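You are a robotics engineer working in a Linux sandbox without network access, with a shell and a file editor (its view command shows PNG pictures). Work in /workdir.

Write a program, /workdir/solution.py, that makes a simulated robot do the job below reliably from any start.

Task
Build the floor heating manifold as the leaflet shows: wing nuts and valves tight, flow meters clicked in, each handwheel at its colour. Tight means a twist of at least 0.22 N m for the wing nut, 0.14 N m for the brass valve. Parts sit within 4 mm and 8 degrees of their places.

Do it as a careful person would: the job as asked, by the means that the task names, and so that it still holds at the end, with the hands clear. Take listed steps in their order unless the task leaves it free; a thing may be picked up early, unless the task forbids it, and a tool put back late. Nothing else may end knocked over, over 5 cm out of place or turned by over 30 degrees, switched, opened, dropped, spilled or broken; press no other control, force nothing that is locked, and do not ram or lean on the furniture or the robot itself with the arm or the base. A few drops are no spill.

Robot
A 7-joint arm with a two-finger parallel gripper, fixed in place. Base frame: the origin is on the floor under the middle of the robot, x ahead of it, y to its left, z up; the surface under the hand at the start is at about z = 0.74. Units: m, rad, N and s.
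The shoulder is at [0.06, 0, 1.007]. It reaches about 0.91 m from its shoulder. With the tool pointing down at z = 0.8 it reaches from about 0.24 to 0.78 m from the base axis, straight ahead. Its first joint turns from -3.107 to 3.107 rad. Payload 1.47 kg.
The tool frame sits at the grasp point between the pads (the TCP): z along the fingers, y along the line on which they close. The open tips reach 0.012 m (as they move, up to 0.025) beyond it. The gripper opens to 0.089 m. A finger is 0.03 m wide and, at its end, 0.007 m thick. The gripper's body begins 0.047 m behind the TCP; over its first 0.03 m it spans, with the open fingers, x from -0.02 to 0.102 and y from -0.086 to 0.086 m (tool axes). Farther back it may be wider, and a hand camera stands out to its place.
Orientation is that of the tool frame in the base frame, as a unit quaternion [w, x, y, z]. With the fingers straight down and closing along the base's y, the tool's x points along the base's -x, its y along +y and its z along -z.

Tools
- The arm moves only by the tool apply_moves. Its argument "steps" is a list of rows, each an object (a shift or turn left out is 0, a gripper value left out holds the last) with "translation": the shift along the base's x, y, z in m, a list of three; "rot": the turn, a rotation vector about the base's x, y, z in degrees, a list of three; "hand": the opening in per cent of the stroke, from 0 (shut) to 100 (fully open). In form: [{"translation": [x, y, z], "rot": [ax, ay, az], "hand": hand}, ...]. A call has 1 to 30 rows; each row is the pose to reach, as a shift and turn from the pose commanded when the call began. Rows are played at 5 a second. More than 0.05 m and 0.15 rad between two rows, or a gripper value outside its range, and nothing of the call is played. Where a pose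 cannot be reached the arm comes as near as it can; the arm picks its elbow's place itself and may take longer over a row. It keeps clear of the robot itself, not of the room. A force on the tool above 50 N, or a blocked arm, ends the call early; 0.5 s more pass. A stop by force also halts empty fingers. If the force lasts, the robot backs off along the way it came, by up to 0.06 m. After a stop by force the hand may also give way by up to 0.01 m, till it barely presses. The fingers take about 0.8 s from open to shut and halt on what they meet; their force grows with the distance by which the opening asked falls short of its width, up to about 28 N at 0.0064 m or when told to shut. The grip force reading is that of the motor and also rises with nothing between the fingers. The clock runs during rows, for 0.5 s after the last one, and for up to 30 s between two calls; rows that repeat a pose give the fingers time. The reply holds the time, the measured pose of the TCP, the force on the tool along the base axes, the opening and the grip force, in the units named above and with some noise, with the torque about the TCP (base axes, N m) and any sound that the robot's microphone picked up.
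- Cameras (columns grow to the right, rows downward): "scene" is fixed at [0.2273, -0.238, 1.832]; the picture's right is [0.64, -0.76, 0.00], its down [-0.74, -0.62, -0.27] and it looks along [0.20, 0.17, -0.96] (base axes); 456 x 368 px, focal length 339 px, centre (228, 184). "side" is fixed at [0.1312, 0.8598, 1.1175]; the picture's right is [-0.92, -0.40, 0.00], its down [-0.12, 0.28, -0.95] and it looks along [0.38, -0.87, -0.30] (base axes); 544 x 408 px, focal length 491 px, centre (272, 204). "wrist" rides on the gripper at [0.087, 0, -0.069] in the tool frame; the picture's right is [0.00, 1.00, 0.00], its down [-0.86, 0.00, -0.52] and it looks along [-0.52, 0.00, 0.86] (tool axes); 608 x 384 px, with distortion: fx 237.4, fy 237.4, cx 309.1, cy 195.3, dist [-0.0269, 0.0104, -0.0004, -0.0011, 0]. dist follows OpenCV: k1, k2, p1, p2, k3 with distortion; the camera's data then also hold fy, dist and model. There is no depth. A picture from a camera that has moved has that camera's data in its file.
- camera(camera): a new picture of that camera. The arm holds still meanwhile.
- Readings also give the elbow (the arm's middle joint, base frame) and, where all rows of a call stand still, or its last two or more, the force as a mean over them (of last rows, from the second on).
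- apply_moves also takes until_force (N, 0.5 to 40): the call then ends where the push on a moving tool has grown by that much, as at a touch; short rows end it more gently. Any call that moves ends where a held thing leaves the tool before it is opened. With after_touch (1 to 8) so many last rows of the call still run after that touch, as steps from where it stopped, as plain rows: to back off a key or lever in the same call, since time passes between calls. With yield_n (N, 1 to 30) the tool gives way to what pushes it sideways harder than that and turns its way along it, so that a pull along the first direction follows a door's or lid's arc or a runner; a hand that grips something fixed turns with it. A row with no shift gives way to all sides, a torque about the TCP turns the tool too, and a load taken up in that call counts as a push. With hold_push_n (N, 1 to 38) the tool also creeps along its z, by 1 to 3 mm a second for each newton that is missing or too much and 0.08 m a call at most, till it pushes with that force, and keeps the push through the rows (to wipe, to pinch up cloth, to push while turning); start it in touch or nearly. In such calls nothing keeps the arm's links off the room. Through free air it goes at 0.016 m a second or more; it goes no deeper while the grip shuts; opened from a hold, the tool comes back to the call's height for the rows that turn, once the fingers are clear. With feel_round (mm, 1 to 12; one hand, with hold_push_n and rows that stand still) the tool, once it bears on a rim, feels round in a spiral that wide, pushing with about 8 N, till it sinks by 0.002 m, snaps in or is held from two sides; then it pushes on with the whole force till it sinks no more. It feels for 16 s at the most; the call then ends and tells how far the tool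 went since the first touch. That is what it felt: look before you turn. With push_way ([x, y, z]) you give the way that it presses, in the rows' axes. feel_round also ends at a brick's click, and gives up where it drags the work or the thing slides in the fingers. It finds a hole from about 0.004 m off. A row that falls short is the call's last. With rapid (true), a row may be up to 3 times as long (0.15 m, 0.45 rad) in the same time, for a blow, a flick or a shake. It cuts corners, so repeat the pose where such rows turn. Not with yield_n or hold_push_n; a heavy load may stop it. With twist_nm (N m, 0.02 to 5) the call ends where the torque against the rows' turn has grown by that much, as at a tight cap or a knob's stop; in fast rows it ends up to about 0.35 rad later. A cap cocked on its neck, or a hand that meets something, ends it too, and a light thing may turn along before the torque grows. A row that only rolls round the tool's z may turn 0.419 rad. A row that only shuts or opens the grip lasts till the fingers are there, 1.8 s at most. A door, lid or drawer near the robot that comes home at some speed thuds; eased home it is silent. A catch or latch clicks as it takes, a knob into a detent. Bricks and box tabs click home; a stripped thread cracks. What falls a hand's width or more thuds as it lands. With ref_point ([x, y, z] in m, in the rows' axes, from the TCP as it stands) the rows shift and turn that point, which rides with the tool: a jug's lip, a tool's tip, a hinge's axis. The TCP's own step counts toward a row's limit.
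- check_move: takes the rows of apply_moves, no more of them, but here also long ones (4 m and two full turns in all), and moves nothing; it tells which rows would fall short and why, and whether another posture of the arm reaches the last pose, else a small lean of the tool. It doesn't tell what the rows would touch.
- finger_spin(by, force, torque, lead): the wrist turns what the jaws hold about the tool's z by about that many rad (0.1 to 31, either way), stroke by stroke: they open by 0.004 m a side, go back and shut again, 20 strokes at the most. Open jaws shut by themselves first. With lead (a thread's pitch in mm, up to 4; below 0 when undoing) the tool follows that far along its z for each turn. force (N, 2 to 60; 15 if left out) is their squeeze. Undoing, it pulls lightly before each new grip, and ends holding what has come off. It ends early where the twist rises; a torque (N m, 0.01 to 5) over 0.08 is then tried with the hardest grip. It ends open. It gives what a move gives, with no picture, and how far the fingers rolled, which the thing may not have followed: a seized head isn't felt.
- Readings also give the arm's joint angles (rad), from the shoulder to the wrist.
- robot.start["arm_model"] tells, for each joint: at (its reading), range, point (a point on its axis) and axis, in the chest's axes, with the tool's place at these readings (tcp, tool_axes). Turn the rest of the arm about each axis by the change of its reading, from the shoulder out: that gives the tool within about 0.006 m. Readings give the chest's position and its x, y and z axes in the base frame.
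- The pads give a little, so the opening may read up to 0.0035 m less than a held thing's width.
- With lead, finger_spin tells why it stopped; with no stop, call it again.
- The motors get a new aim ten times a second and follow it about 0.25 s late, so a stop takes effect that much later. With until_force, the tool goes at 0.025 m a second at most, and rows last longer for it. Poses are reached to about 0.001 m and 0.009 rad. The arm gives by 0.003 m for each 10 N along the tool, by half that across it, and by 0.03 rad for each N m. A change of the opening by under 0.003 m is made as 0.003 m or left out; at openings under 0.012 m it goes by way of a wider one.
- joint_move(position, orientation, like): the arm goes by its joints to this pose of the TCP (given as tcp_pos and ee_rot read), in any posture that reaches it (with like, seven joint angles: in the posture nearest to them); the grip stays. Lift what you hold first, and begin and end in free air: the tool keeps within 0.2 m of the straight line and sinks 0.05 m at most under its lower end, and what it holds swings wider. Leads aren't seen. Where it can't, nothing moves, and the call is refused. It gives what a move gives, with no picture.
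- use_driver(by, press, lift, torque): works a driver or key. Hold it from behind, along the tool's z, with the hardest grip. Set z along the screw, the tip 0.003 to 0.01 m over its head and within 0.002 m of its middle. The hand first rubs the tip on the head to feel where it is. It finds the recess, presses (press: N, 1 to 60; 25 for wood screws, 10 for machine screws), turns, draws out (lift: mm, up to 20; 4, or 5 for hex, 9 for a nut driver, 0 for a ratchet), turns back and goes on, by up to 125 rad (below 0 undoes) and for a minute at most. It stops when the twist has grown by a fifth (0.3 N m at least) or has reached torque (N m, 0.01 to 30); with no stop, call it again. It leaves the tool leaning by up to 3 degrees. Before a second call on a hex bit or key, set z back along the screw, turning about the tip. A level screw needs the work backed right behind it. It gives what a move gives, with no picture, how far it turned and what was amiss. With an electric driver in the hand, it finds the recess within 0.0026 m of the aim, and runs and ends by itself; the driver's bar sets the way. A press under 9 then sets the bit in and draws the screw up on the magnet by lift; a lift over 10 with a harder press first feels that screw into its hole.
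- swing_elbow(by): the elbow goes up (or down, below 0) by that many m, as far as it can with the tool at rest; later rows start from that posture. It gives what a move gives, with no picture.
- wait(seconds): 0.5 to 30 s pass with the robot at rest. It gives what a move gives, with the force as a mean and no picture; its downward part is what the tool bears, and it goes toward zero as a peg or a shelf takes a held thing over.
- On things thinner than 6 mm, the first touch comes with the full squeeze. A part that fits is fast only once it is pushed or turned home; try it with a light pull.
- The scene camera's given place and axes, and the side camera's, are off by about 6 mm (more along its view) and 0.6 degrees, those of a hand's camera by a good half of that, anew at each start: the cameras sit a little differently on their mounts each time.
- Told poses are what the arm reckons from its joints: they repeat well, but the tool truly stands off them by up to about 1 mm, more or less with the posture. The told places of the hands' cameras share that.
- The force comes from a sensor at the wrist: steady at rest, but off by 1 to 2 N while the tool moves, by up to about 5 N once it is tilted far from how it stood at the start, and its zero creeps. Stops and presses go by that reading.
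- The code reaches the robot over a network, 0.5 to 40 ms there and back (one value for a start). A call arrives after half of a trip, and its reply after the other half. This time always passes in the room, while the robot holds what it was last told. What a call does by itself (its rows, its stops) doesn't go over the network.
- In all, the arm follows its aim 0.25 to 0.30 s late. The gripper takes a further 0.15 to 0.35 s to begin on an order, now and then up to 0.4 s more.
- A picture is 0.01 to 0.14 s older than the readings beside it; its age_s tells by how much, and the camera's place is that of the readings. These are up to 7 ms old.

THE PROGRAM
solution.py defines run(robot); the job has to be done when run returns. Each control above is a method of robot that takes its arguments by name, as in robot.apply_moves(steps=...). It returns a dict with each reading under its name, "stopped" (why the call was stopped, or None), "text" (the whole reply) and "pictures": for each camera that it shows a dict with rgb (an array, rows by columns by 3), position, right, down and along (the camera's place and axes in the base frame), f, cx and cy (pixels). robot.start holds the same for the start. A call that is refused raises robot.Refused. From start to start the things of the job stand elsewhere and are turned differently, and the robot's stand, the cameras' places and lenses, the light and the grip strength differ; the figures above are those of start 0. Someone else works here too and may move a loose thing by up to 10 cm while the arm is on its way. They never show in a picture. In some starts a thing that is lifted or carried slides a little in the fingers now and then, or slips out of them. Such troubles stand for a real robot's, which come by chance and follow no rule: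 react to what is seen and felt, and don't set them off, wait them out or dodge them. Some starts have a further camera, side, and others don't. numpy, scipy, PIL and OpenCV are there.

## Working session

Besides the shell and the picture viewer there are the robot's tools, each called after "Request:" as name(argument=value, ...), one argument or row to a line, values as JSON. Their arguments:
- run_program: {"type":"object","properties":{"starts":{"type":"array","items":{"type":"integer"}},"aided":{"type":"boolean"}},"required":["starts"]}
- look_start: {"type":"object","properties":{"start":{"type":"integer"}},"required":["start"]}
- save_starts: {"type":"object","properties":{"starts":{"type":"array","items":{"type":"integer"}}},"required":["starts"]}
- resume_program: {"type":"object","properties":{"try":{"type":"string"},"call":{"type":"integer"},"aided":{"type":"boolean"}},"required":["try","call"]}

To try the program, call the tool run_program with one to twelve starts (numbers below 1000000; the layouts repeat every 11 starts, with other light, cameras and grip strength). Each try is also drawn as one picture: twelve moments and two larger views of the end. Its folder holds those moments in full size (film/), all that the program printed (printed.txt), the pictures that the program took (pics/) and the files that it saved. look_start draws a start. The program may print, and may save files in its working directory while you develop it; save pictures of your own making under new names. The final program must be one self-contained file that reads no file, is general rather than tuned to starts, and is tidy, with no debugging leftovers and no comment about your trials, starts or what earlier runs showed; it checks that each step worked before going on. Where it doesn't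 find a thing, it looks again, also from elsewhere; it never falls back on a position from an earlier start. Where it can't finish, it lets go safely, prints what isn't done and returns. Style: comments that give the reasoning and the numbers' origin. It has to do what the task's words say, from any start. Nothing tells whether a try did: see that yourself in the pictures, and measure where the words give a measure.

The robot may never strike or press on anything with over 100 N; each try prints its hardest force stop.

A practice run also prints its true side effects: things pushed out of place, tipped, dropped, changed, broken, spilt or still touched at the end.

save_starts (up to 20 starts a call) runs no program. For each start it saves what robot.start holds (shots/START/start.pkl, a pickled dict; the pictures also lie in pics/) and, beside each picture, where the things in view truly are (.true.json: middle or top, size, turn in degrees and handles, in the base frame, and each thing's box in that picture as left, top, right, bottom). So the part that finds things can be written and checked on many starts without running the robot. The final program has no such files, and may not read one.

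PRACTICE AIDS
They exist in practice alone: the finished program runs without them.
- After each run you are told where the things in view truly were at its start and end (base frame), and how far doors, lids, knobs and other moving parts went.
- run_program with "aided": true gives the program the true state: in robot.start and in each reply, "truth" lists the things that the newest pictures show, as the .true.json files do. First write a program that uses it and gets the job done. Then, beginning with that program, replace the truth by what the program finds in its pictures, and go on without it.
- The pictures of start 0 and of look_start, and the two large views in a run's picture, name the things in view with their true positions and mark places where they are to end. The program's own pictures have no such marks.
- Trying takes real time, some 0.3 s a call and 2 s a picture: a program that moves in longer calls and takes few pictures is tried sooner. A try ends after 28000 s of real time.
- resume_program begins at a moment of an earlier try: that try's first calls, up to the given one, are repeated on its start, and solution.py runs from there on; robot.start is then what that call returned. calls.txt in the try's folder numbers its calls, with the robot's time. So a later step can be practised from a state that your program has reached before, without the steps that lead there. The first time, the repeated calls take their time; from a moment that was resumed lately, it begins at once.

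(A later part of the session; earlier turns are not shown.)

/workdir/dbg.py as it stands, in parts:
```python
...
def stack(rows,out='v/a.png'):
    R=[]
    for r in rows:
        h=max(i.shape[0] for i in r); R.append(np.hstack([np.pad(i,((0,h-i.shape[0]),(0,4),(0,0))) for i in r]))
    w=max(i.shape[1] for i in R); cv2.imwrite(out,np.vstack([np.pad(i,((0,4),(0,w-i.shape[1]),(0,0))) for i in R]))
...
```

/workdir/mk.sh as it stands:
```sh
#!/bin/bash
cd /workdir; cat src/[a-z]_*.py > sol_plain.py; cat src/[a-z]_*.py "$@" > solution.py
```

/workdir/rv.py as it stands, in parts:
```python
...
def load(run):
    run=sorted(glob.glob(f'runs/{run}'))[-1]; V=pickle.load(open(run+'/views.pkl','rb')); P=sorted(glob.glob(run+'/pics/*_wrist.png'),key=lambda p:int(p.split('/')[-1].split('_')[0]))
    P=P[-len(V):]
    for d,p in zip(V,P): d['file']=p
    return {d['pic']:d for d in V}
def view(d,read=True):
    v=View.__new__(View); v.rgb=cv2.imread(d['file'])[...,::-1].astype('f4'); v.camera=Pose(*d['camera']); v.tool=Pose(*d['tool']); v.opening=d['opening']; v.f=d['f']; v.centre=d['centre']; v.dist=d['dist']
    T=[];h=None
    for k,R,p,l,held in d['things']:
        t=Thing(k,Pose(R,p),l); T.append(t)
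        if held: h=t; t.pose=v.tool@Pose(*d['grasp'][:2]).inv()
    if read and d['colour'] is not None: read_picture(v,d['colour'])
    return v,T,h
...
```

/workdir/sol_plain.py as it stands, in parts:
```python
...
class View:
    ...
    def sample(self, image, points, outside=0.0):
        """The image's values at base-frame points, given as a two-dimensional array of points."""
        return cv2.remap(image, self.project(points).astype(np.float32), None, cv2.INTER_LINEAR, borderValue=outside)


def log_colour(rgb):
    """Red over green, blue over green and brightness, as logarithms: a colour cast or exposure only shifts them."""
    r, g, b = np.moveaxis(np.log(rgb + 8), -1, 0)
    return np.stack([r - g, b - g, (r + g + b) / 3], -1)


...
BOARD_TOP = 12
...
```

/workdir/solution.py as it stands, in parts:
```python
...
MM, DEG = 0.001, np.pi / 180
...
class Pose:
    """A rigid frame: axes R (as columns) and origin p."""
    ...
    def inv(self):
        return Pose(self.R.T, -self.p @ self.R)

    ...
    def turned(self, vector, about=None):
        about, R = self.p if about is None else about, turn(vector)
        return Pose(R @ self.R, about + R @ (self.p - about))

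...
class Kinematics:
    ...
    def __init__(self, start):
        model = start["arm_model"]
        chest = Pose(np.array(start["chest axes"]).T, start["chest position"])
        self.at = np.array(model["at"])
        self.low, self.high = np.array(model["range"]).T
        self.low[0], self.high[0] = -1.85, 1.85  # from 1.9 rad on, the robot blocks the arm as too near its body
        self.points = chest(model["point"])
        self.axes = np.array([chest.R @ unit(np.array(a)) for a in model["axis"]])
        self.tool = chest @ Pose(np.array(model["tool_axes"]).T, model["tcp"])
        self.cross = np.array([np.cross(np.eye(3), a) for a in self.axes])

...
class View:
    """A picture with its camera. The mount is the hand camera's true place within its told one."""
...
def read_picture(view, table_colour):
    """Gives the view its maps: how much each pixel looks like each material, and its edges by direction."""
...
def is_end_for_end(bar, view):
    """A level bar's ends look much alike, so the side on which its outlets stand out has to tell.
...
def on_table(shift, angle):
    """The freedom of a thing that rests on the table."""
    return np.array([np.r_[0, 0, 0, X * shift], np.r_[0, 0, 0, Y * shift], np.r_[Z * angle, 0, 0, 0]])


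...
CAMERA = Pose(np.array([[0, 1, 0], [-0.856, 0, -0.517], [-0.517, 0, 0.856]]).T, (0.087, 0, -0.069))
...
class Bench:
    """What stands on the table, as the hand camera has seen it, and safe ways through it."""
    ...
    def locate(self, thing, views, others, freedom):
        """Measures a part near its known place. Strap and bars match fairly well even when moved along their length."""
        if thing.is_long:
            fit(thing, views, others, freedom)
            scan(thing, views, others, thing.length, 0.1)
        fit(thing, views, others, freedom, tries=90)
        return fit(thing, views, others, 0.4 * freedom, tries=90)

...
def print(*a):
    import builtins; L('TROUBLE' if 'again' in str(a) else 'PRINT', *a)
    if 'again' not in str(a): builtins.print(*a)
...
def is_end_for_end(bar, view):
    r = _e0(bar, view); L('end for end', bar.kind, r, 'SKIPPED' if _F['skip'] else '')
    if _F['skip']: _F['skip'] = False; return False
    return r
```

```bash
cd /workdir && ./mk.sh && cat > t20.py <<'EOF'
from rv import *
import json
D=load('037_start195')
# mount from the debug run of the same start
d=D[13]; j=json.load(open(d['file'].replace('.png','.json')))
told=Pose(np.array([j['right'],j['down'],j['along']]).T,j['position']); mount=told.inv()@Pose(*d['camera'])
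for pic,ref in (('033',13),('053',15)):
    f=f'runs/036_start195/pics/{pic}_wrist'; j=json.load(open(f+'.json')); j['rgb']=cv2.imread(f+'.png')[...,::-1]
    told=Pose(np.array([j['right'],j['down'],j['along']]).T,j['position'])
    v=read_picture(View(j,mount,told@CAMERA.inv(),0.048),D[ref]['colour'])
    _,T,_=view(D[ref],False); bar=[t for t in T if t.kind=='red bar'][0]
    if pic=='033': bar.pose=bar.pose.turned(Z*np.pi)   # the belief that leads to a reversed seat
    s=Bench.locate(None,bar,[v],[],on_table(3*MM,0.02))
    print(pic,s,is_end_for_end(bar,v))
EOF
OMP_NUM_THREADS=1 python t20.py; awk 'length>120' solution.py; rm -f log.txt; md5sum solution.py; cp -r src src_bak_038; python -m pyflakes solution.py 2>&1 | head; grep -n "is_end_for_end" -B1 -A12 solution.py | sed -n 1,45p
```

```text
033 (np.float64(0.7218848157489591), np.float64(0.817855336973001)) True
053 (np.float64(0.8041059857634846), np.float64(0.7980083481243655)) True
8e44f448e6df74d442936897b45222ff  solution.py
python3.13: No module named pyflakes
626-
627:def is_end_for_end(bar, view):
628-    """A level bar's ends look much alike, so the side on which its outlets stand out has to tell.
629-
630-    The outlets look like brass by 0.4 to 0.9; the other side, even with the wood behind it, by less than 0.2."""
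631-    points, brass = bar.shape.faces[0], []
632-    outlets = points[points[:, 1] < -23 * MM]
633-    for pose in bar.pose, bar.pose.turned(bar.pose.R[:, 2] * np.pi):
634-        seen = view.shows(pose(outlets), [Thing(bar.kind, pose)])
635-        brass.append(view.sample(view.looks[BRASS], pose(outlets)[None])[0] @ seen / (seen.sum() + 3))
636-    return brass[1] > brass[0] + 0.2
637-
638-
639-def on_table(shift, angle):
--
1215-            score, seen = self.locate(thing, [view], others, freedom)
1216:        if level and thing.is_long and is_end_for_end(thing, view):
1217-            thing.pose = thing.pose.turned(thing.pose.R[:, 2] * np.pi)
1218-            score, seen = self.locate(thing, [view], others, freedom)
1219-        # The fingers shade the part, so it scores less than in the open; bare table scores about 0.
1220-        return score > 0.7 * LEAST[family(thing.kind)] * min(1, seen / 0.6)
1221-
1222-    def hold_as(self, seen):
1223-        self.held.pose, self.grasp = seen.pose, self.grasp._replace(tool=seen.pose.inv() @ self.arm.pose)
1224-        return True
1225-
1226-    def grasp_is_off(self):
1227-        """Whether the part was moved along the pads between the last look and the grip; the grasp is then set right."""
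1228-        view, held, way = self.look(), self.held, unit(np.cross(self.arm.pose.R[:, 1], Z))
```

Request:
run_program(
  starts=[196,197,198,199,200,201,202,203,204,205,206,207],
)

```text
start 196: the program ran to its end; ended at 1695 s after 1051 calls; force stops 1, the hardest at 50 N; side effects: none; picture: runs/038_start196/film.png
truly, at the start (base frame, m): blue return bar middle [0.097, 0.666, 0.762], turned 41.0 degrees; red supply bar middle [0.058, 0.809, 0.762], turned -119.0 degrees; clamp strap middle [0.124, 0.441, 0.747], turned 52.0 degrees; clamp strap middle [0.268, 0.3, 0.747], turned 37.0 degrees; yellow handwheel middle [0.48, 0.179, 0.751], turned -67.0 degrees; green handwheel middle [0.403, 0.322, 0.751], turned -157.0 degrees; orange handwheel middle [0.575, 0.163, 0.751], turned 102.0 degrees; purple handwheel middle [0.385, 0.258, 0.751], turned -54.0 degrees; wing nut middle [0.348, 0.204, 0.748], turned -11.0 degrees; wing nut middle [0.403, 0.175, 0.748], turned -151.0 degrees; brass valve middle [0.467, 0.31, 0.751], turned -31.0 degrees; flow meter middle [0.496, 0.551, 0.752], turned 175.0 degrees; brass valve middle [0.532, 0.316, 0.768], turned -45.0 degrees; flow meter middle [0.632, 0.421, 0.752], turned -150.0 degrees; brass valve middle [0.513, 0.264, 0.751], turned 45.0 degrees; flow meter middle [0.613, 0.32, 0.777], turned -45.0 degrees
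truly, at the end (base frame, m): blue return bar middle [0.262, 0.47, 0.794], turned -45.0 degrees; red supply bar middle [0.335, 0.545, 0.794], turned -45.0 degrees; clamp strap middle [0.219, 0.595, 0.807], turned -45.0 degrees; clamp strap middle [0.396, 0.417, 0.807], turned -45.0 degrees; yellow handwheel middle [0.218, 0.522, 0.847], turned -12.0 degrees; green handwheel middle [0.253, 0.486, 0.847], turned -50.0 degrees; orange handwheel middle [0.289, 0.451, 0.847], turned 145.0 degrees; purple handwheel middle [0.324, 0.415, 0.847], turned -36.0 degrees; wing nut middle [0.396, 0.417, 0.825], turned 112.0 degrees; wing nut middle [0.219, 0.594, 0.825], turned -12.0 degrees; brass valve middle [0.289, 0.451, 0.829], turned -4.0 degrees; flow meter middle [0.397, 0.489, 0.839], turned -43.0 degrees; brass valve middle [0.218, 0.521, 0.829], turned 109.0 degrees; flow meter middle [0.362, 0.525, 0.839], turned -35.0 degrees; brass valve middle [0.324, 0.415, 0.829], turned 110.0 degrees; flow meter middle [0.291, 0.595, 0.839], turned -13.0 degrees
nut: stopped in row 8: the force on the tool changed by as much as was asked; the commanded pose now lies on the row's line, as far along as the tool got; looking again
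The manifold is complete.

start 197: the program ran to its end; ended at 1488 s after 944 calls; force stops 0; side effects: none; picture: runs/038_start197/film.png
truly, at the start (base frame, m): blue return bar middle [0.17, 0.548, 0.762], turned -143.0 degrees; red supply bar middle [0.061, 0.702, 0.762], turned 22.0 degrees; clamp strap middle [0.169, 0.343, 0.747], turned -153.0 degrees; clamp strap middle [0.303, 0.174, 0.747], turned 15.0 degrees; yellow handwheel middle [0.498, 0.046, 0.751], turned -119.0 degrees; green handwheel middle [0.434, 0.221, 0.751], turned -141.0 degrees; orange handwheel middle [0.591, -0.045, 0.751], turned -119.0 degrees; purple handwheel middle [0.516, 0.158, 0.751], turned -35.0 degrees; wing nut middle [0.474, 0.109, 0.748], turned -38.0 degrees; wing nut middle [0.406, 0.081, 0.748], turned -27.0 degrees; brass valve middle [0.525, 0.245, 0.768], turned -43.0 degrees; flow meter middle [0.561, 0.403, 0.752], turned -88.0 degrees; brass valve middle [0.564, 0.208, 0.768], turned -43.0 degrees; flow meter middle [0.655, 0.265, 0.752], turned 7.0 degrees; brass valve middle [0.603, 0.171, 0.768], turned -43.0 degrees; flow meter middle [0.762, 0.253, 0.752], turned 109.0 degrees
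truly, at the end (base frame, m): blue return bar middle [0.297, 0.366, 0.794], turned -45.0 degrees; red supply bar middle [0.371, 0.439, 0.794], turned -45.0 degrees; clamp strap middle [0.253, 0.488, 0.807], turned 135.0 degrees; clamp strap middle [0.43, 0.311, 0.807], turned -45.0 degrees; yellow handwheel middle [0.253, 0.417, 0.847], turned -70.0 degrees; green handwheel middle [0.288, 0.381, 0.847], turned -34.0 degrees; orange handwheel middle [0.323, 0.346, 0.847], turned -56.0 degrees; purple handwheel middle [0.359, 0.311, 0.847], turned 9.0 degrees; wing nut middle [0.431, 0.311, 0.825], turned -126.0 degrees; wing nut middle [0.255, 0.488, 0.825], turned -95.0 degrees; brass valve middle [0.253, 0.416, 0.829], turned 44.0 degrees; flow meter middle [0.327, 0.49, 0.839], turned -46.0 degrees; brass valve middle [0.288, 0.381, 0.829], turned 88.0 degrees; flow meter middle [0.362, 0.455, 0.839], turned -76.0 degrees; brass valve middle [0.323, 0.346, 0.829], turned 117.0 degrees; flow meter middle [0.433, 0.384, 0.839], turned -86.0 degrees
The manifold is complete.

start 198: the program ran to its end; ended at 1540 s after 966 calls; force stops 0; side effects: none; picture: runs/038_start198/film.png
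truly, at the start (base frame, m): blue return bar middle [0.506, 0.29, 0.762], turned 3.0 degrees; red supply bar middle [0.475, 0.394, 0.762], turned -7.0 degrees; clamp strap middle [0.284, 0.1, 0.747], turned -15.0 degrees; clamp strap middle [0.265, -0.299, 0.747], turned -165.0 degrees; yellow handwheel middle [0.432, -0.374, 0.751], turned -159.0 degrees; green handwheel middle [0.344, -0.171, 0.751], turned -70.0 degrees; orange handwheel middle [0.364, -0.453, 0.751], turned -133.0 degrees; purple handwheel middle [0.418, -0.239, 0.751], turned 17.0 degrees; wing nut middle [0.331, -0.078, 0.748], turned -165.0 degrees; wing nut middle [0.347, -0.299, 0.748], turned -7.0 degrees; brass valve middle [0.462, -0.194, 0.751], turned 147.0 degrees; flow meter middle [0.641, -0.147, 0.752], turned -41.0 degrees; brass valve middle [0.5, -0.257, 0.768], turned -90.0 degrees; flow meter middle [0.56, -0.257, 0.777], turned -90.0 degrees; brass valve middle [0.5, -0.311, 0.768], turned -90.0 degrees; flow meter middle [0.74, -0.225, 0.752], turned -7.0 degrees
truly, at the end (base frame, m): blue return bar middle [0.418, 0.048, 0.794], turned -90.0 degrees; red supply bar middle [0.522, 0.049, 0.794], turned -90.0 degrees; clamp strap middle [0.474, -0.084, 0.807], turned -90.0 degrees; clamp strap middle [0.476, 0.165, 0.807], turned -90.0 degrees; yellow handwheel middle [0.423, 0.116, 0.847], turned -102.0 degrees; green handwheel middle [0.423, 0.066, 0.847], turned -34.0 degrees; orange handwheel middle [0.423, 0.015, 0.847], turned -69.0 degrees; purple handwheel middle [0.423, -0.034, 0.847], turned 37.0 degrees; wing nut middle [0.475, -0.085, 0.825], turned -22.0 degrees; wing nut middle [0.475, 0.165, 0.825], turned 89.0 degrees; brass valve middle [0.423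, -0.035, 0.829], turned 110.0 degrees; flow meter middle [0.527, 0.016, 0.839], turned 93.0 degrees; brass valve middle [0.423, 0.065, 0.829], turned 85.0 degrees; flow meter middle [0.527, 0.116, 0.839], turned -41.0 degrees; brass valve middle [0.423, 0.115, 0.829], turned 70.0 degrees; flow meter middle [0.527, -0.034, 0.839], turned 84.0 degrees
strap: it is not in the fingers as it should be; looking again
The manifold is complete.

start 199: the program ran to its end; ended at 1543 s after 957 calls; force stops 1, the hardest at 50 N; side effects: none; picture: runs/038_start199/film.png
truly, at the start (base frame, m): blue return bar middle [0.17, 0.593, 0.762], turned 51.0 degrees; red supply bar middle [0.031, 0.766, 0.762], turned -143.0 degrees; clamp strap middle [0.125, 0.365, 0.747], turned 82.0 degrees; clamp strap middle [0.287, 0.224, 0.747], turned 27.0 degrees; yellow handwheel middle [0.447, 0.09, 0.751], turned 125.0 degrees; green handwheel middle [0.374, 0.234, 0.751], turned -154.0 degrees; orange handwheel middle [0.556, 0.116, 0.751], turned 76.0 degrees; purple handwheel middle [0.409, 0.147, 0.751], turned -20.0 degrees; wing nut middle [0.357, 0.098, 0.748], turned -109.0 degrees; wing nut middle [0.398, 0.056, 0.748], turned 141.0 degrees; brass valve middle [0.42, 0.275, 0.751], turned 103.0 degrees; flow meter middle [0.499, 0.472, 0.752], turned 4.0 degrees; brass valve middle [0.532, 0.245, 0.768], turned -45.0 degrees; flow meter middle [0.663, 0.317, 0.752], turned -12.0 degrees; brass valve middle [0.571, 0.207, 0.768], turned -45.0 degrees; flow meter middle [0.613, 0.25, 0.777], turned -45.0 degrees
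truly, at the end (base frame, m): blue return bar middle [0.262, 0.401, 0.794], turned -45.0 degrees; red supply bar middle [0.335, 0.475, 0.794], turned -45.0 degrees; clamp strap middle [0.397, 0.347, 0.807], turned 135.0 degrees; clamp strap middle [0.22, 0.524, 0.807], turned -45.0 degrees; yellow handwheel middle [0.217, 0.452, 0.847], turned -174.0 degrees; green handwheel middle [0.253, 0.417, 0.847], turned 39.0 degrees; orange handwheel middle [0.289, 0.381, 0.847], turned 133.0 degrees; purple handwheel middle [0.324, 0.346, 0.847], turned 0.0 degrees; wing nut middle [0.396, 0.346, 0.825], turned -49.0 degrees; wing nut middle [0.219, 0.523, 0.825], turned -11.0 degrees; brass valve middle [0.324, 0.346, 0.829], turned 131.0 degrees; flow meter middle [0.326, 0.49, 0.839], turned -43.0 degrees; brass valve middle [0.253, 0.417, 0.829], turned 51.0 degrees; flow meter middle [0.362, 0.455, 0.839], turned -26.0 degrees; brass valve middle [0.218, 0.452, 0.829], turned 14.0 degrees; flow meter middle [0.291, 0.526, 0.839], turned -13.0 degrees
The manifold is complete.

start 200: the program ran to its end; ended at 1606 s after 1018 calls; force stops 0; side effects: none; picture: runs/038_start200/film.png
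truly, at the start (base frame, m): blue return bar middle [0.212, 0.673, 0.762], turned 45.0 degrees; red supply bar middle [0.044, 0.735, 0.762], turned 36.0 degrees; clamp strap middle [0.173, 0.357, 0.747], turned 48.0 degrees; clamp strap middle [0.331, 0.252, 0.747], turned -154.0 degrees; yellow handwheel middle [0.573, 0.092, 0.751], turned -65.0 degrees; green handwheel middle [0.474, 0.232, 0.751], turned -43.0 degrees; orange handwheel middle [0.665, 0.063, 0.751], turned 60.0 degrees; purple handwheel middle [0.46, 0.112, 0.751], turned 22.0 degrees; wing nut middle [0.437, 0.177, 0.748], turned -156.0 degrees; wing nut middle [0.518, 0.057, 0.748], turned 55.0 degrees; brass valve middle [0.471, 0.266, 0.754], turned 93.0 degrees; flow meter middle [0.544, 0.491, 0.752], turned 106.0 degrees; brass valve middle [0.603, 0.245, 0.768], turned -45.0 degrees; flow meter middle [0.658, 0.343, 0.752], turned -46.0 degrees; brass valve middle [0.602, 0.173, 0.751], turned 28.0 degrees; flow meter middle [0.711, 0.272, 0.759], turned 44.0 degrees
truly, at the end (base frame, m): blue return bar middle [0.332, 0.401, 0.794], turned -45.0 degrees; red supply bar middle [0.406, 0.475, 0.794], turned -45.0 degrees; clamp strap middle [0.289, 0.523, 0.807], turned -45.0 degrees; clamp strap middle [0.466, 0.346, 0.807], turned 135.0 degrees; yellow handwheel middle [0.288, 0.452, 0.847], turned -24.0 degrees; green handwheel middle [0.323, 0.417, 0.847], turned -46.0 degrees; orange handwheel middle [0.358, 0.382, 0.847], turned 121.0 degrees; purple handwheel middle [0.394, 0.346, 0.847], turned 62.0 degrees; wing nut middle [0.467, 0.346, 0.825], turned 55.0 degrees; wing nut middle [0.29, 0.523, 0.825], turned -86.0 degrees; brass valve middle [0.394, 0.346, 0.829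], turned -125.0 degrees; flow meter middle [0.397, 0.49, 0.839], turned -50.0 degrees; brass valve middle [0.288, 0.452, 0.829], turned 115.0 degrees; flow meter middle [0.433, 0.455, 0.839], turned -74.0 degrees; brass valve middle [0.323, 0.417, 0.829], turned -5.0 degrees; flow meter middle [0.362, 0.525, 0.839], turned -56.0 degrees
The manifold is complete.

start 201: the program ran to its end; ended at 1651 s after 1001 calls; force stops 1, the hardest at 50 N; side effects: none; picture: runs/038_start201/film.png
truly, at the start (base frame, m): blue return bar middle [0.176, 0.527, 0.762], turned 35.0 degrees; red supply bar middle [0.157, 0.682, 0.762], turned 42.0 degrees; clamp strap middle [0.191, 0.331, 0.747], turned 58.0 degrees; clamp strap middle [0.308, 0.187, 0.747], turned 75.0 degrees; yellow handwheel middle [0.618, 0.046, 0.751], turned -69.0 degrees; green handwheel middle [0.48, 0.132, 0.751], turned -33.0 degrees; orange handwheel middle [0.715, -0.011, 0.751], turned 133.0 degrees; purple handwheel middle [0.529, 0.054, 0.751], turned 16.0 degrees; wing nut middle [0.422, 0.086, 0.748], turned 147.0 degrees; wing nut middle [0.484, -0.003, 0.748], turned -179.0 degrees; brass valve middle [0.545, 0.171, 0.751], turned -142.0 degrees; flow meter middle [0.583, 0.283, 0.752], turned 162.0 degrees; brass valve middle [0.603, 0.175, 0.768], turned -45.0 degrees; flow meter middle [0.742, 0.275, 0.752], turned 150.0 degrees; brass valve middle [0.641, 0.136, 0.768], turned -45.0 degrees; flow meter middle [0.684, 0.179, 0.777], turned -45.0 degrees
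truly, at the end (base frame, m): blue return bar middle [0.331, 0.331, 0.794], turned -45.0 degrees; red supply bar middle [0.405, 0.405, 0.794], turned -45.0 degrees; clamp strap middle [0.466, 0.277, 0.807], turned -45.0 degrees; clamp strap middle [0.29, 0.454, 0.807], turned 135.0 degrees; yellow handwheel middle [0.288, 0.382, 0.847], turned -28.0 degrees; green handwheel middle [0.323, 0.346, 0.847], turned 4.0 degrees; orange handwheel middle [0.358, 0.311, 0.847], turned -174.0 degrees; purple handwheel middle [0.394, 0.276, 0.847], turned 38.0 degrees; wing nut middle [0.29, 0.453, 0.825], turned -72.0 degrees; wing nut middle [0.467, 0.276, 0.825], turned -43.0 degrees; brass valve middle [0.394, 0.275, 0.829], turned -25.0 degrees; flow meter middle [0.467, 0.349, 0.839], turned -29.0 degrees; brass valve middle [0.358, 0.311, 0.829], turned 101.0 degrees; flow meter middle [0.397, 0.42, 0.839], turned -44.0 degrees; brass valve middle [0.288, 0.382, 0.829], turned 115.0 degrees; flow meter middle [0.361, 0.455, 0.839], turned 6.0 degrees
The manifold is complete.

start 202: the program ran to its end; ended at 1728 s after 1076 calls; force stops 1, the hardest at 53 N; side effects: none; picture: runs/038_start202/film.png
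truly, at the start (base frame, m): blue return bar middle [0.261, 0.505, 0.762], turned 38.0 degrees; red supply bar middle [0.185, 0.618, 0.762], turned -125.0 degrees; clamp strap middle [0.186, 0.295, 0.747], turned 53.0 degrees; clamp strap middle [0.321, 0.159, 0.747], turned -118.0 degrees; yellow handwheel middle [0.55, 0.024, 0.751], turned -50.0 degrees; green handwheel middle [0.493, 0.14, 0.751], turned 89.0 degrees; orange handwheel middle [0.58, -0.072, 0.751], turned 15.0 degrees; purple handwheel middle [0.532, 0.078, 0.751], turned -47.0 degrees; wing nut middle [0.485, 0.036, 0.748], turned 59.0 degrees; wing nut middle [0.529, -0.035, 0.748], turned 76.0 degrees; brass valve middle [0.573, 0.154, 0.751], turned 47.0 degrees; flow meter middle [0.619, 0.361, 0.752], turned 153.0 degrees; brass valve middle [0.636, 0.09, 0.751], turned -154.0 degrees; flow meter middle [0.681, 0.182, 0.777], turned -45.0 degrees; brass valve middle [0.664, 0.048, 0.751], turned 2.0 degrees; flow meter middle [0.719, 0.144, 0.777], turned -45.0 degrees
truly, at the end (base frame, m): blue return bar middle [0.368, 0.294, 0.794], turned -45.0 degrees; red supply bar middle [0.441, 0.368, 0.794], turned -45.0 degrees; clamp strap middle [0.501, 0.241, 0.807], turned -45.0 degrees; clamp strap middle [0.325, 0.418, 0.807], turned -45.0 degrees; yellow handwheel middle [0.324, 0.345, 0.847], turned 8.0 degrees; green handwheel middle [0.359, 0.31, 0.847], turned -95.0 degrees; orange handwheel middle [0.395, 0.275, 0.847], turned 50.0 degrees; purple handwheel middle [0.431, 0.24, 0.847], turned -26.0 degrees; wing nut middle [0.502, 0.24, 0.825], turned -102.0 degrees; wing nut middle [0.325, 0.417, 0.825], turned -40.0 degrees; brass valve middle [0.395, 0.274, 0.829],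 turned -31.0 degrees; flow meter middle [0.468, 0.348, 0.839], turned -79.0 degrees; brass valve middle [0.43, 0.239, 0.829], turned 95.0 degrees; flow meter middle [0.398, 0.418, 0.839], turned -17.0 degrees; brass valve middle [0.359, 0.31, 0.829], turned -29.0 degrees; flow meter middle [0.433, 0.383, 0.839], turned -14.0 degrees
strap: stopped in row 6: the force on the tool changed by as much as was asked; the commanded pose now lies on the row's line, as far along as the tool got; looking again
valve: it is not in the fingers as it should be; looking again
valve: it is not in the fingers as it should be; looking again
The manifold is complete.

start 203: the program ran to its end; ended at 1591 s after 977 calls; force stops 0; side effects: none; picture: runs/038_start203/film.png
truly, at the start (base frame, m): blue return bar middle [0.285, 0.652, 0.762], turned 44.0 degrees; red supply bar middle [0.275, 0.801, 0.762], turned -126.0 degrees; clamp strap middle [0.221, 0.485, 0.747], turned -42.0 degrees; clamp strap middle [0.436, 0.224, 0.747], turned 39.0 degrees; yellow handwheel middle [0.586, 0.118, 0.751], turned -39.0 degrees; green handwheel middle [0.572, 0.191, 0.751], turned 149.0 degrees; orange handwheel middle [0.66, -0.01, 0.751], turned 15.0 degrees; purple handwheel middle [0.627, 0.16, 0.751], turned -150.0 degrees; wing nut middle [0.538, 0.138, 0.748], turned 34.0 degrees; wing nut middle [0.536, 0.049, 0.748], turned 88.0 degrees; brass valve middle [0.606, 0.237, 0.751], turned 44.0 degrees; flow meter middle [0.667, 0.364, 0.752], turned -175.0 degrees; brass valve middle [0.674, 0.245, 0.768], turned -45.0 degrees; flow meter middle [0.716, 0.288, 0.777], turned -45.0 degrees; brass valve middle [0.698, 0.137, 0.751], turned 51.0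 degrees; flow meter middle [0.754, 0.25, 0.777], turned -45.0 degrees
truly, at the end (base frame, m): blue return bar middle [0.403, 0.4, 0.794], turned -45.0 degrees; red supply bar middle [0.476, 0.474, 0.794], turned -45.0 degrees; clamp strap middle [0.538, 0.347, 0.807], turned -45.0 degrees; clamp strap middle [0.361, 0.524, 0.807], turned 135.0 degrees; yellow handwheel middle [0.359, 0.451, 0.847], turned -1.0 degrees; green handwheel middle [0.394, 0.416, 0.847], turned -169.0 degrees; orange handwheel middle [0.43, 0.38, 0.847], turned 55.0 degrees; purple handwheel middle [0.465, 0.345, 0.847], turned -126.0 degrees; wing nut middle [0.537, 0.346, 0.825], turned -71.0 degrees; wing nut middle [0.361, 0.523, 0.825], turned -46.0 degrees; brass valve middle [0.43, 0.38, 0.829], turned 55.0 degrees; flow meter middle [0.538, 0.419, 0.839], turned -66.0 degrees; brass valve middle [0.359, 0.451, 0.829], turned 92.0 degrees; flow meter middle [0.432, 0.525, 0.839], turned -16.0 degrees; brass valve middle [0.394, 0.416, 0.829], turned 55.0 degrees; flow meter middle [0.467, 0.49, 0.839], turned 107.0 degrees
The manifold is complete.

start 204: the program ran to its end; ended at 1547 s after 933 calls; force stops 0; side effects: none; picture: runs/038_start204/film.png
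truly, at the start (base frame, m): blue return bar middle [0.229, 0.619, 0.762], turned 44.0 degrees; red supply bar middle [0.083, 0.652, 0.762], turned 44.0 degrees; clamp strap middle [0.163, 0.371, 0.747], turned -157.0 degrees; clamp strap middle [0.338, 0.21, 0.747], turned -143.0 degrees; yellow handwheel middle [0.516, -0.012, 0.751], turned 92.0 degrees; green handwheel middle [0.438, 0.141, 0.751], turned -75.0 degrees; orange handwheel middle [0.558, 0.068, 0.751], turned -142.0 degrees; purple handwheel middle [0.532, 0.156, 0.751], turned -59.0 degrees; wing nut middle [0.333, 0.108, 0.748], turned -170.0 degrees; wing nut middle [0.464, 0.065, 0.748], turned 91.0 degrees; brass valve middle [0.497, 0.194, 0.751], turned 135.0 degrees; flow meter middle [0.555, 0.417, 0.752], turned -113.0 degrees; brass valve middle [0.603, 0.175, 0.768], turned -45.0 degrees; flow meter middle [0.646, 0.217, 0.777], turned -45.0 degrees; brass valve middle [0.602, 0.106, 0.751], turned 171.0 degrees; flow meter middle [0.646, 0.301, 0.752], turned -124.0 degrees
truly, at the end (base frame, m): blue return bar middle [0.332, 0.33, 0.794], turned -45.0 degrees; red supply bar middle [0.406, 0.404, 0.794], turned -45.0 degrees; clamp strap middle [0.29, 0.452, 0.807], turned 135.0 degrees; clamp strap middle [0.468, 0.276, 0.807], turned 134.0 degrees; yellow handwheel middle [0.289, 0.382, 0.847], turned 147.0 degrees; green handwheel middle [0.324, 0.346, 0.847], turned 22.0 degrees; orange handwheel middle [0.359, 0.31, 0.847], turned -95.0 degrees; purple handwheel middle [0.395, 0.275, 0.847], turned -42.0 degrees; wing nut middle [0.467, 0.276, 0.825], turned -59.0 degrees; wing nut middle [0.29, 0.453, 0.825], turned -47.0 degrees; brass valve middle [0.324, 0.346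, 0.829], turned -5.0 degrees; flow meter middle [0.397, 0.419, 0.839], turned -26.0 degrees; brass valve middle [0.288, 0.381, 0.829], turned 127.0 degrees; flow meter middle [0.362, 0.455, 0.839], turned 1.0 degrees; brass valve middle [0.394, 0.275, 0.829], turned -25.0 degrees; flow meter middle [0.433, 0.384, 0.839], turned -18.0 degrees
red bar: it is not where it was; looking again
The manifold is complete.

start 205: the program ran to its end; ended at 1485 s after 930 calls; force stops 0; side effects: none; picture: runs/038_start205/film.png
truly, at the start (base frame, m): blue return bar middle [0.135, 0.572, 0.762], turned 45.0 degrees; red supply bar middle [0.056, 0.636, 0.762], turned -133.0 degrees; clamp strap middle [0.114, 0.342, 0.747], turned -144.0 degrees; clamp strap middle [0.328, 0.218, 0.747], turned -129.0 degrees; yellow handwheel middle [0.511, 0.065, 0.751], turned -164.0 degrees; green handwheel middle [0.441, 0.219, 0.751], turned -6.0 degrees; orange handwheel middle [0.564, -0.038, 0.751], turned -5.0 degrees; purple handwheel middle [0.425, 0.145, 0.751], turned 88.0 degrees; wing nut middle [0.413, 0.061, 0.748], turned -145.0 degrees; wing nut middle [0.517, 0.001, 0.748], turned -130.0 degrees; brass valve middle [0.474, 0.265, 0.752], turned -45.0 degrees; flow meter middle [0.614, 0.36, 0.752], turned -122.0 degrees; brass valve middle [0.568, 0.21, 0.768], turned -45.0 degrees; flow meter middle [0.7, 0.356, 0.752], turned -127.0 degrees; brass valve middle [0.606, 0.172, 0.768], turned -45.0 degrees; flow meter middle [0.693, 0.272, 0.752], turned -63.0 degrees
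truly, at the end (base frame, m): blue return bar middle [0.297, 0.365, 0.794], turned -45.0 degrees; red supply bar middle [0.372, 0.437, 0.794], turned -45.0 degrees; clamp strap middle [0.255, 0.488, 0.807], turned 135.0 degrees; clamp strap middle [0.432, 0.311, 0.807], turned -45.0 degrees; yellow handwheel middle [0.253, 0.416, 0.847], turned -113.0 degrees; green handwheel middle [0.288, 0.381, 0.847], turned 103.0 degrees; orange handwheel middle [0.323, 0.345, 0.847], turned 59.0 degrees; purple handwheel middle [0.359, 0.31, 0.847], turned 125.0 degrees; wing nut middle [0.255, 0.488, 0.825], turned -17.0 degrees; wing nut middle [0.431, 0.311, 0.825], turned -49.0 degrees; brass valve middle [0.359, 0.31, 0.829], turned -5.0 degrees; flow meter middle [0.398, 0.417, 0.839], turned -35.0 degrees; brass valve middle [0.288, 0.381, 0.829], turned 66.0 degrees; flow meter middle [0.363, 0.453, 0.839], turned -35.0 degrees; brass valve middle [0.253, 0.416, 0.829], turned 124.0 degrees; flow meter middle [0.434, 0.382, 0.839], turned -26.0 degrees
The manifold is complete.

start 206: the program ran to its end; ended at 29 s after 20 calls; force stops 0; side effects: none; picture: runs/038_start206/film.png
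truly, at the start (base frame, m): blue return bar middle [0.167, 0.536, 0.762], turned 56.0 degrees; red supply bar middle [0.125, 0.723, 0.762], turned 54.0 degrees; clamp strap middle [0.182, 0.328, 0.747], turned -110.0 degrees; clamp strap middle [0.302, 0.2, 0.747], turned -121.0 degrees; yellow handwheel middle [0.607, 0.09, 0.751], turned 66.0 degrees; green handwheel middle [0.445, 0.169, 0.751], turned -51.0 degrees; orange handwheel middle [0.611, -0.011, 0.751], turned -11.0 degrees; purple handwheel middle [0.51, 0.083, 0.751], turned 18.0 degrees; wing nut middle [0.402, 0.134, 0.748], turned 109.0 degrees; wing nut middle [0.44, 0.041, 0.748], turned -90.0 degrees; brass valve middle [0.492, 0.223, 0.751], turned 144.0 degrees; flow meter middle [0.61, 0.312, 0.758], turned 35.0 degrees; brass valve middle [0.543, 0.165, 0.751], turned 23.0 degrees; flow meter middle [0.61, 0.252, 0.777], turned -45.0 degrees; brass valve middle [0.606, 0.172, 0.768], turned -45.0 degrees; flow meter middle [0.693, 0.286, 0.752], turned -96.0 degrees
truly, at the end (base frame, m): blue return bar middle [0.167, 0.536, 0.762], turned 56.0 degrees; red supply bar middle [0.125, 0.723, 0.762], turned 54.0 degrees; clamp strap middle [0.182, 0.328, 0.747], turned -110.0 degrees; clamp strap middle [0.302, 0.2, 0.747], turned -121.0 degrees; yellow handwheel middle [0.607, 0.09, 0.751], turned 66.0 degrees; green handwheel middle [0.445, 0.169, 0.751], turned -51.0 degrees; orange handwheel middle [0.611, -0.011, 0.751], turned -11.0 degrees; purple handwheel middle [0.51, 0.083, 0.751], turned 18.0 degrees; wing nut middle [0.402, 0.134, 0.748], turned 109.0 degrees; wing nut middle [0.44, 0.041, 0.748], turned -90.0 degrees; brass valve middle [0.492, 0.223, 0.751], turned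 144.0 degrees; flow meter middle [0.61, 0.312, 0.758], turned 35.0 degrees; brass valve middle [0.543, 0.165, 0.751], turned 23.0 degrees; flow meter middle [0.61, 0.252, 0.777], turned -45.0 degrees; brass valve middle [0.606, 0.172, 0.768], turned -45.0 degrees; flow meter middle [0.693, 0.286, 0.752], turned -96.0 degrees
Giving up: the board is not in sight.
Not built in: 1 x red bar, 1 x blue bar, 2 x strap, 1 x yellow wheel, 1 x green wheel, 1 x orange wheel, 1 x purple wheel, 4 x meter, 4 x valve, 2 x nut.

start 207: the program ran to its end; ended at 750 s after 423 calls; force stops 0; side effects: none; picture: runs/038_start207/film.png
truly, at the start (base frame, m): blue return bar middle [0.097, 0.666, 0.762], turned 41.0 degrees; red supply bar middle [0.058, 0.809, 0.762], turned -119.0 degrees; clamp strap middle [0.124, 0.441, 0.747], turned 52.0 degrees; clamp strap middle [0.268, 0.3, 0.747], turned 37.0 degrees; yellow handwheel middle [0.48, 0.179, 0.751], turned -67.0 degrees; green handwheel middle [0.403, 0.322, 0.751], turned -157.0 degrees; orange handwheel middle [0.575, 0.162, 0.751], turned 102.0 degrees; purple handwheel middle [0.385, 0.258, 0.751], turned -54.0 degrees; wing nut middle [0.348, 0.204, 0.748], turned -11.0 degrees; wing nut middle [0.403, 0.175, 0.748], turned -151.0 degrees; brass valve middle [0.467, 0.31, 0.751], turned -31.0 degrees; flow meter middle [0.496, 0.551, 0.752], turned 175.0 degrees; brass valve middle [0.532, 0.316, 0.768], turned -45.0 degrees; flow meter middle [0.632, 0.421, 0.752], turned -150.0 degrees; brass valve middle [0.513, 0.264, 0.751], turned 45.0 degrees; flow meter middle [0.613, 0.32, 0.777], turned -45.0 degrees
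truly, at the end (base frame, m): blue return bar middle [0.262, 0.47, 0.794], turned -45.0 degrees; red supply bar middle [0.335, 0.544, 0.794], turned -45.0 degrees; clamp strap middle [0.62, 0.005, 0.747], turned 0.0 degrees; clamp strap middle [0.22, 0.594, 0.807], turned -45.0 degrees; yellow handwheel middle [0.48, 0.179, 0.751], turned -67.0 degrees; green handwheel middle [0.403, 0.322, 0.751], turned -157.0 degrees; orange handwheel middle [0.575, 0.162, 0.751], turned 102.0 degrees; purple handwheel middle [0.385, 0.258, 0.751], turned -54.0 degrees; wing nut middle [0.348, 0.204, 0.748], turned -11.0 degrees; wing nut middle [0.403, 0.175, 0.748], turned -151.0 degrees; brass valve middle [0.467, 0.31, 0.751], turned -31.0 degrees; flow meter middle [0.496, 0.551, 0.752], turned 175.0 degrees; brass valve middle [0.532, 0.316, 0.768], turned -45.0 degrees; flow meter middle [0.632, 0.421, 0.752], turned -150.0 degrees; brass valve middle [0.513, 0.264, 0.751], turned 45.0 degrees; flow meter middle [0.613, 0.32, 0.777], turned -45.0 degrees
strap: stopped in row 4: the held thing left the tool; the commanded pose is now the measured one; looking again
strap: it is not in the fingers as it should be; looking again
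strap: it is not in the fingers as it should be; looking again
strap: it is not in the fingers as it should be; looking again
strap: it is not in the fingers as it should be; looking again
strap: it is not in the fingers as it should be; looking again
strap: it is not in the fingers as it should be; looking again
strap: it is not in the fingers as it should be; looking again
strap: it is not in the fingers as it should be; looking again
strap: it is not in the fingers as it should be; looking again
strap: it is not in the fingers as it should be; looking again
strap: it is not in the fingers as it should be; looking again
strap: it is not in the fingers as it should be; looking again
strap: it is not in the fingers as it should be; looking again
strap: it is not in the fingers as it should be; looking again
strap: it is not in the fingers as it should be; looking again
strap: it is not in the fingers as it should be; looking again
strap: it is not in the fingers as it should be; looking again
strap: it is not in the fingers as it should be; looking again
strap: it is not in the fingers as it should be; looking again
Giving up: a strap could not be built in.
Not built in: 1 x strap, 1 x yellow wheel, 1 x green wheel, 1 x orange wheel, 1 x purple wheel, 4 x meter, 4 x valve, 2 x nut.
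```

```bash
cd /workdir && sed -n 68,150p src/b_view.py; ls runs/038_start206/pics | tr '\n' ' '; python - <<'EOF'
import cv2,glob,numpy as np
P=['runs/038_start206/pics/000_wrist.png']+sorted(glob.glob('runs/038_start206/pics/0*_wrist.png'))[1:4]
ims=[cv2.imread(p) for p in P]
s=cv2.imread('runs/038_start206/pics/000_scene.png'); s=cv2.resize(s,(608,490))[53:437]
ims=[ims[0],s,ims[1],ims[2]]
cv2.imwrite('v/a.png',np.vstack([np.hstack(ims[:2]),np.hstack(ims[2:])]))
EOF
```

```text
BOARD_TOP = 12
STATIONS = (-75, -25, 25, 75)
BAR_ROW = 52
STUDS, STUD_TOP = (-125, 125), 82
LABELS = [(0, BAR_ROW, 50, 12.7), (0, -BAR_ROW, 50, 12.7)] + [(x, -96, 20, 3.8) for x in STATIONS]


def spot_board(view, table):
    """The board's rough pose from its red and blue label (100 x 25 mm, side by side), or None."""
    step, corner = 2 * MM, np.array([-0.2, -0.9, table + BOARD_TOP * MM])
    rows, columns = np.mgrid[:900, :600]
    colour = log_colour(view.sample(view.rgb, corner + step * np.stack([columns, rows, 0 * rows], -1)))
    red, blue = colour[..., 0], colour[..., 1]
    found = []
    for mask in (red > 0.35) & (red + blue > 0.4), blue - red > 0.45:
        mask = cv2.morphologyEx(mask.astype(np.uint8), cv2.MORPH_CLOSE, np.ones((7, 7), np.uint8))
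        boxes = [cv2.minAreaRect(c) for c in cv2.findContours(mask, cv2.RETR_EXTERNAL, cv2.CHAIN_APPROX_NONE)[0]]
        found.append([(corner + step * np.r_[middle, 0], angle * DEG + (size[0] < size[1]) * np.pi / 2)
                      for middle, size, angle in boxes if 40 < max(size) < 58 and 6 < min(size) < 18])
    for supply, a in found[0]:
        for flow_back, b in found[1]:
            yaw = heading(supply - flow_back) - np.pi / 2
            if (abs(norm(supply - flow_back) - 2 * BAR_ROW * MM) < 12 * MM
                    and max(abs(wrap(a - yaw, np.pi)), abs(wrap(b - yaw, np.pi))) < 12 * DEG):
                return Pose(turn(Z * yaw), (supply + flow_back) / 2 - Z * BOARD_TOP * MM)
    return None


def find_edges(view, points, tangents, reach):
    """For points on straight edges: the sharpest change of colour within reach (pixels) across each edge.

    Returns which were found, their pixels and the edges' normals in the picture."""
    pixels = view.project(points)
    normals = (view.project(points + tangents * MM) - pixels)[:, ::-1] * [1, -1]
    normals /= norm(normals, axis=1)[:, None] + 1e-9
    offsets = np.arange(-reach - 1, reach + 1.01, 0.25)
    line = pixels[:, None] + offsets[:, None] * normals[:, None]
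    smooth = cv2.GaussianBlur(view.rgb, (0, 0), 0.6)
    profile = np.stack([map_coordinates(smooth[..., k], [line[..., 1], line[..., 0]], cval=0) for k in range(3)], -1)
    change = norm(profile[:, 8:] - profile[:, :-8], axis=2)
    peak = np.clip(change.argmax(1), 1, change.shape[1] - 2)
    before, at, after = (change[np.arange(len(peak)), peak + k] for k in (-1, 0, 1))
    offset = offsets[4 + peak] + 0.125 * (before - after) / (before - 2 * at + after - 1e-9)
    # A dark stretch is a finger or the picture's border.
    found = (at >= np.maximum(before, after)) & (at > 20) & (profile.max(2).min(1) > 70)
    return found, pixels + offset[:, None] * normals, normals


def calibrate(views, board):
    """Fits the board's pose and the hand camera's mount to the labels' edges in views from several sides.

    The told mount is off by several mm, more than the ports and studs allow. Returns None if the labels do not fit."""
    points, tangents = [], []
    for x, y, half_x, half_y in LABELS:
        for side in -1, 1:
            for t in np.linspace(-0.85, 0.85, 12):
                points.append((x + t * half_x, y + side * half_y, BOARD_TOP))
                tangents.append(X)
            for t in np.linspace(-0.6, 0.6, 6 if half_y > 10 else 3):
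                points.append((x + side * half_x, y + t * half_y, BOARD_TOP))
                tangents.append(Y)
    points, tangents = np.array(points) * MM, np.array(tangents)

    def unpack(v):
        mount = Pose(turn(v[7:]), v[4:7])
        for view in views:
            view.camera = view.told @ mount
        return board.shifted(v[:3]).turned(Z * v[3]), mount

    def misses(v, edges):
        seen = unpack(v)[0](points)
        across = [((view.project(seen) - pixels) * normals).sum(1)[found]
                  for view, (found, pixels, normals) in zip(views, edges)]
        return np.concatenate(across + [v[4:7] / 0.01, v[7:] / 0.02])

    # The first search starts from each view's own sighting, as the letters would draw a wide search astray.
    v, poses = np.zeros(10), [spot_board(view, board.p[2]) or board for view in views]
    for reach in 3, 3, 2, 2:
        edges = [find_edges(view, pose(points), tangents @ pose.R.T, reach) for view, pose in zip(views, poses)]
        v = least_squares(misses, v, args=(edges,), loss="soft_l1", f_scale=0.3, x_scale=MM).x
        poses = [unpack(v)[0]] * len(views)
    left = np.abs(misses(v, edges))
    return unpack(v) if len(left) > 0.4 * len(points) * len(views) and np.median(left) < 0.6 else None
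000_scene.json 000_scene.png 000_side.json 000_side.png 000_wrist.json 000_wrist.png 002_wrist.json 002_wrist.png 005_wrist.json 005_wrist.png 007_wrist.json 007_wrist.png 010_wrist.json 010_wrist.png 012_wrist.json 012_wrist.png 015_wrist.json 015_wrist.png 017_wrist.json 017_wrist.png 019_wrist.json 019_wrist.png 022_wrist.json 022_wrist.png 024_wrist.json 024_wrist.png 
```

View /workdir/v/a.png

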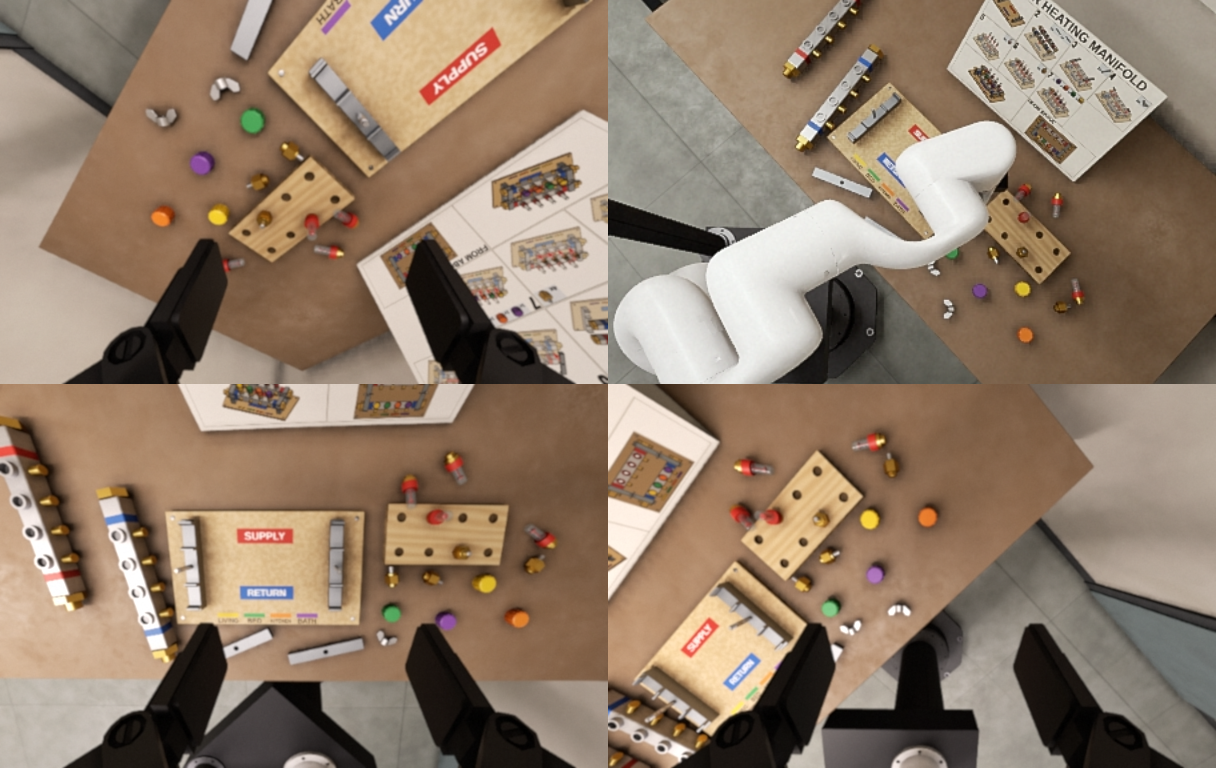

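```bash
cd /workdir && cat > t21.py <<'EOF'
from rv import *
import json
def V(f):
    j=json.load(open(f+'.json')); j['rgb']=cv2.imread(f+'.png')[...,::-1]; return View(j,Pose())
ims=[]
for pic in ('002','005'):
    view=V(f'runs/038_start206/pics/{pic}_wrist'); table=0.74
    step, corner = 2 * MM, np.array([-0.2, -0.9, table + BOARD_TOP * MM])
    rows, columns = np.mgrid[:900, :600]
    rgb=view.sample(view.rgb, corner + step * np.stack([columns, rows, 0 * rows], -1))
    colour = log_colour(rgb)
    red, blue = colour[..., 0], colour[..., 1]
    out=[rgb[...,::-1].astype('u1')]
    for mask in (red > 0.35) & (red + blue > 0.4), blue - red > 0.45:
        m = cv2.morphologyEx(mask.astype(np.uint8), cv2.MORPH_CLOSE, np.ones((7, 7), np.uint8))
        out.append(np.dstack([m*128+mask*127]*3).astype('u1'))
        boxes = [cv2.minAreaRect(c) for c in cv2.findContours(m, cv2.RETR_EXTERNAL, cv2.CHAIN_APPROX_NONE)[0]]
        print(pic,[np.round(np.r_[b[0],b[1],b[2]]).tolist() for b in boxes if max(b[1])>25])
    ims.append(np.hstack([cv2.resize(o[540:760,160:380],None,fx=2,fy=2) for o in out]))
cv2.imwrite('v/a.png',np.vstack(ims))
EOF
python t21.py
```

```text
002 [[196.0, 862.0, 9.0, 32.0, 41.0], [292.0, 668.0, 11.0, 47.0, 45.0]]
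002 [[213.0, 769.0, 6.0, 26.0, 52.0], [260.0, 626.0, 10.0, 32.0, 45.0]]
005 [[291.0, 666.0, 11.0, 47.0, 44.0]]
005 [[217.0, 767.0, 5.0, 28.0, 34.0]]
```

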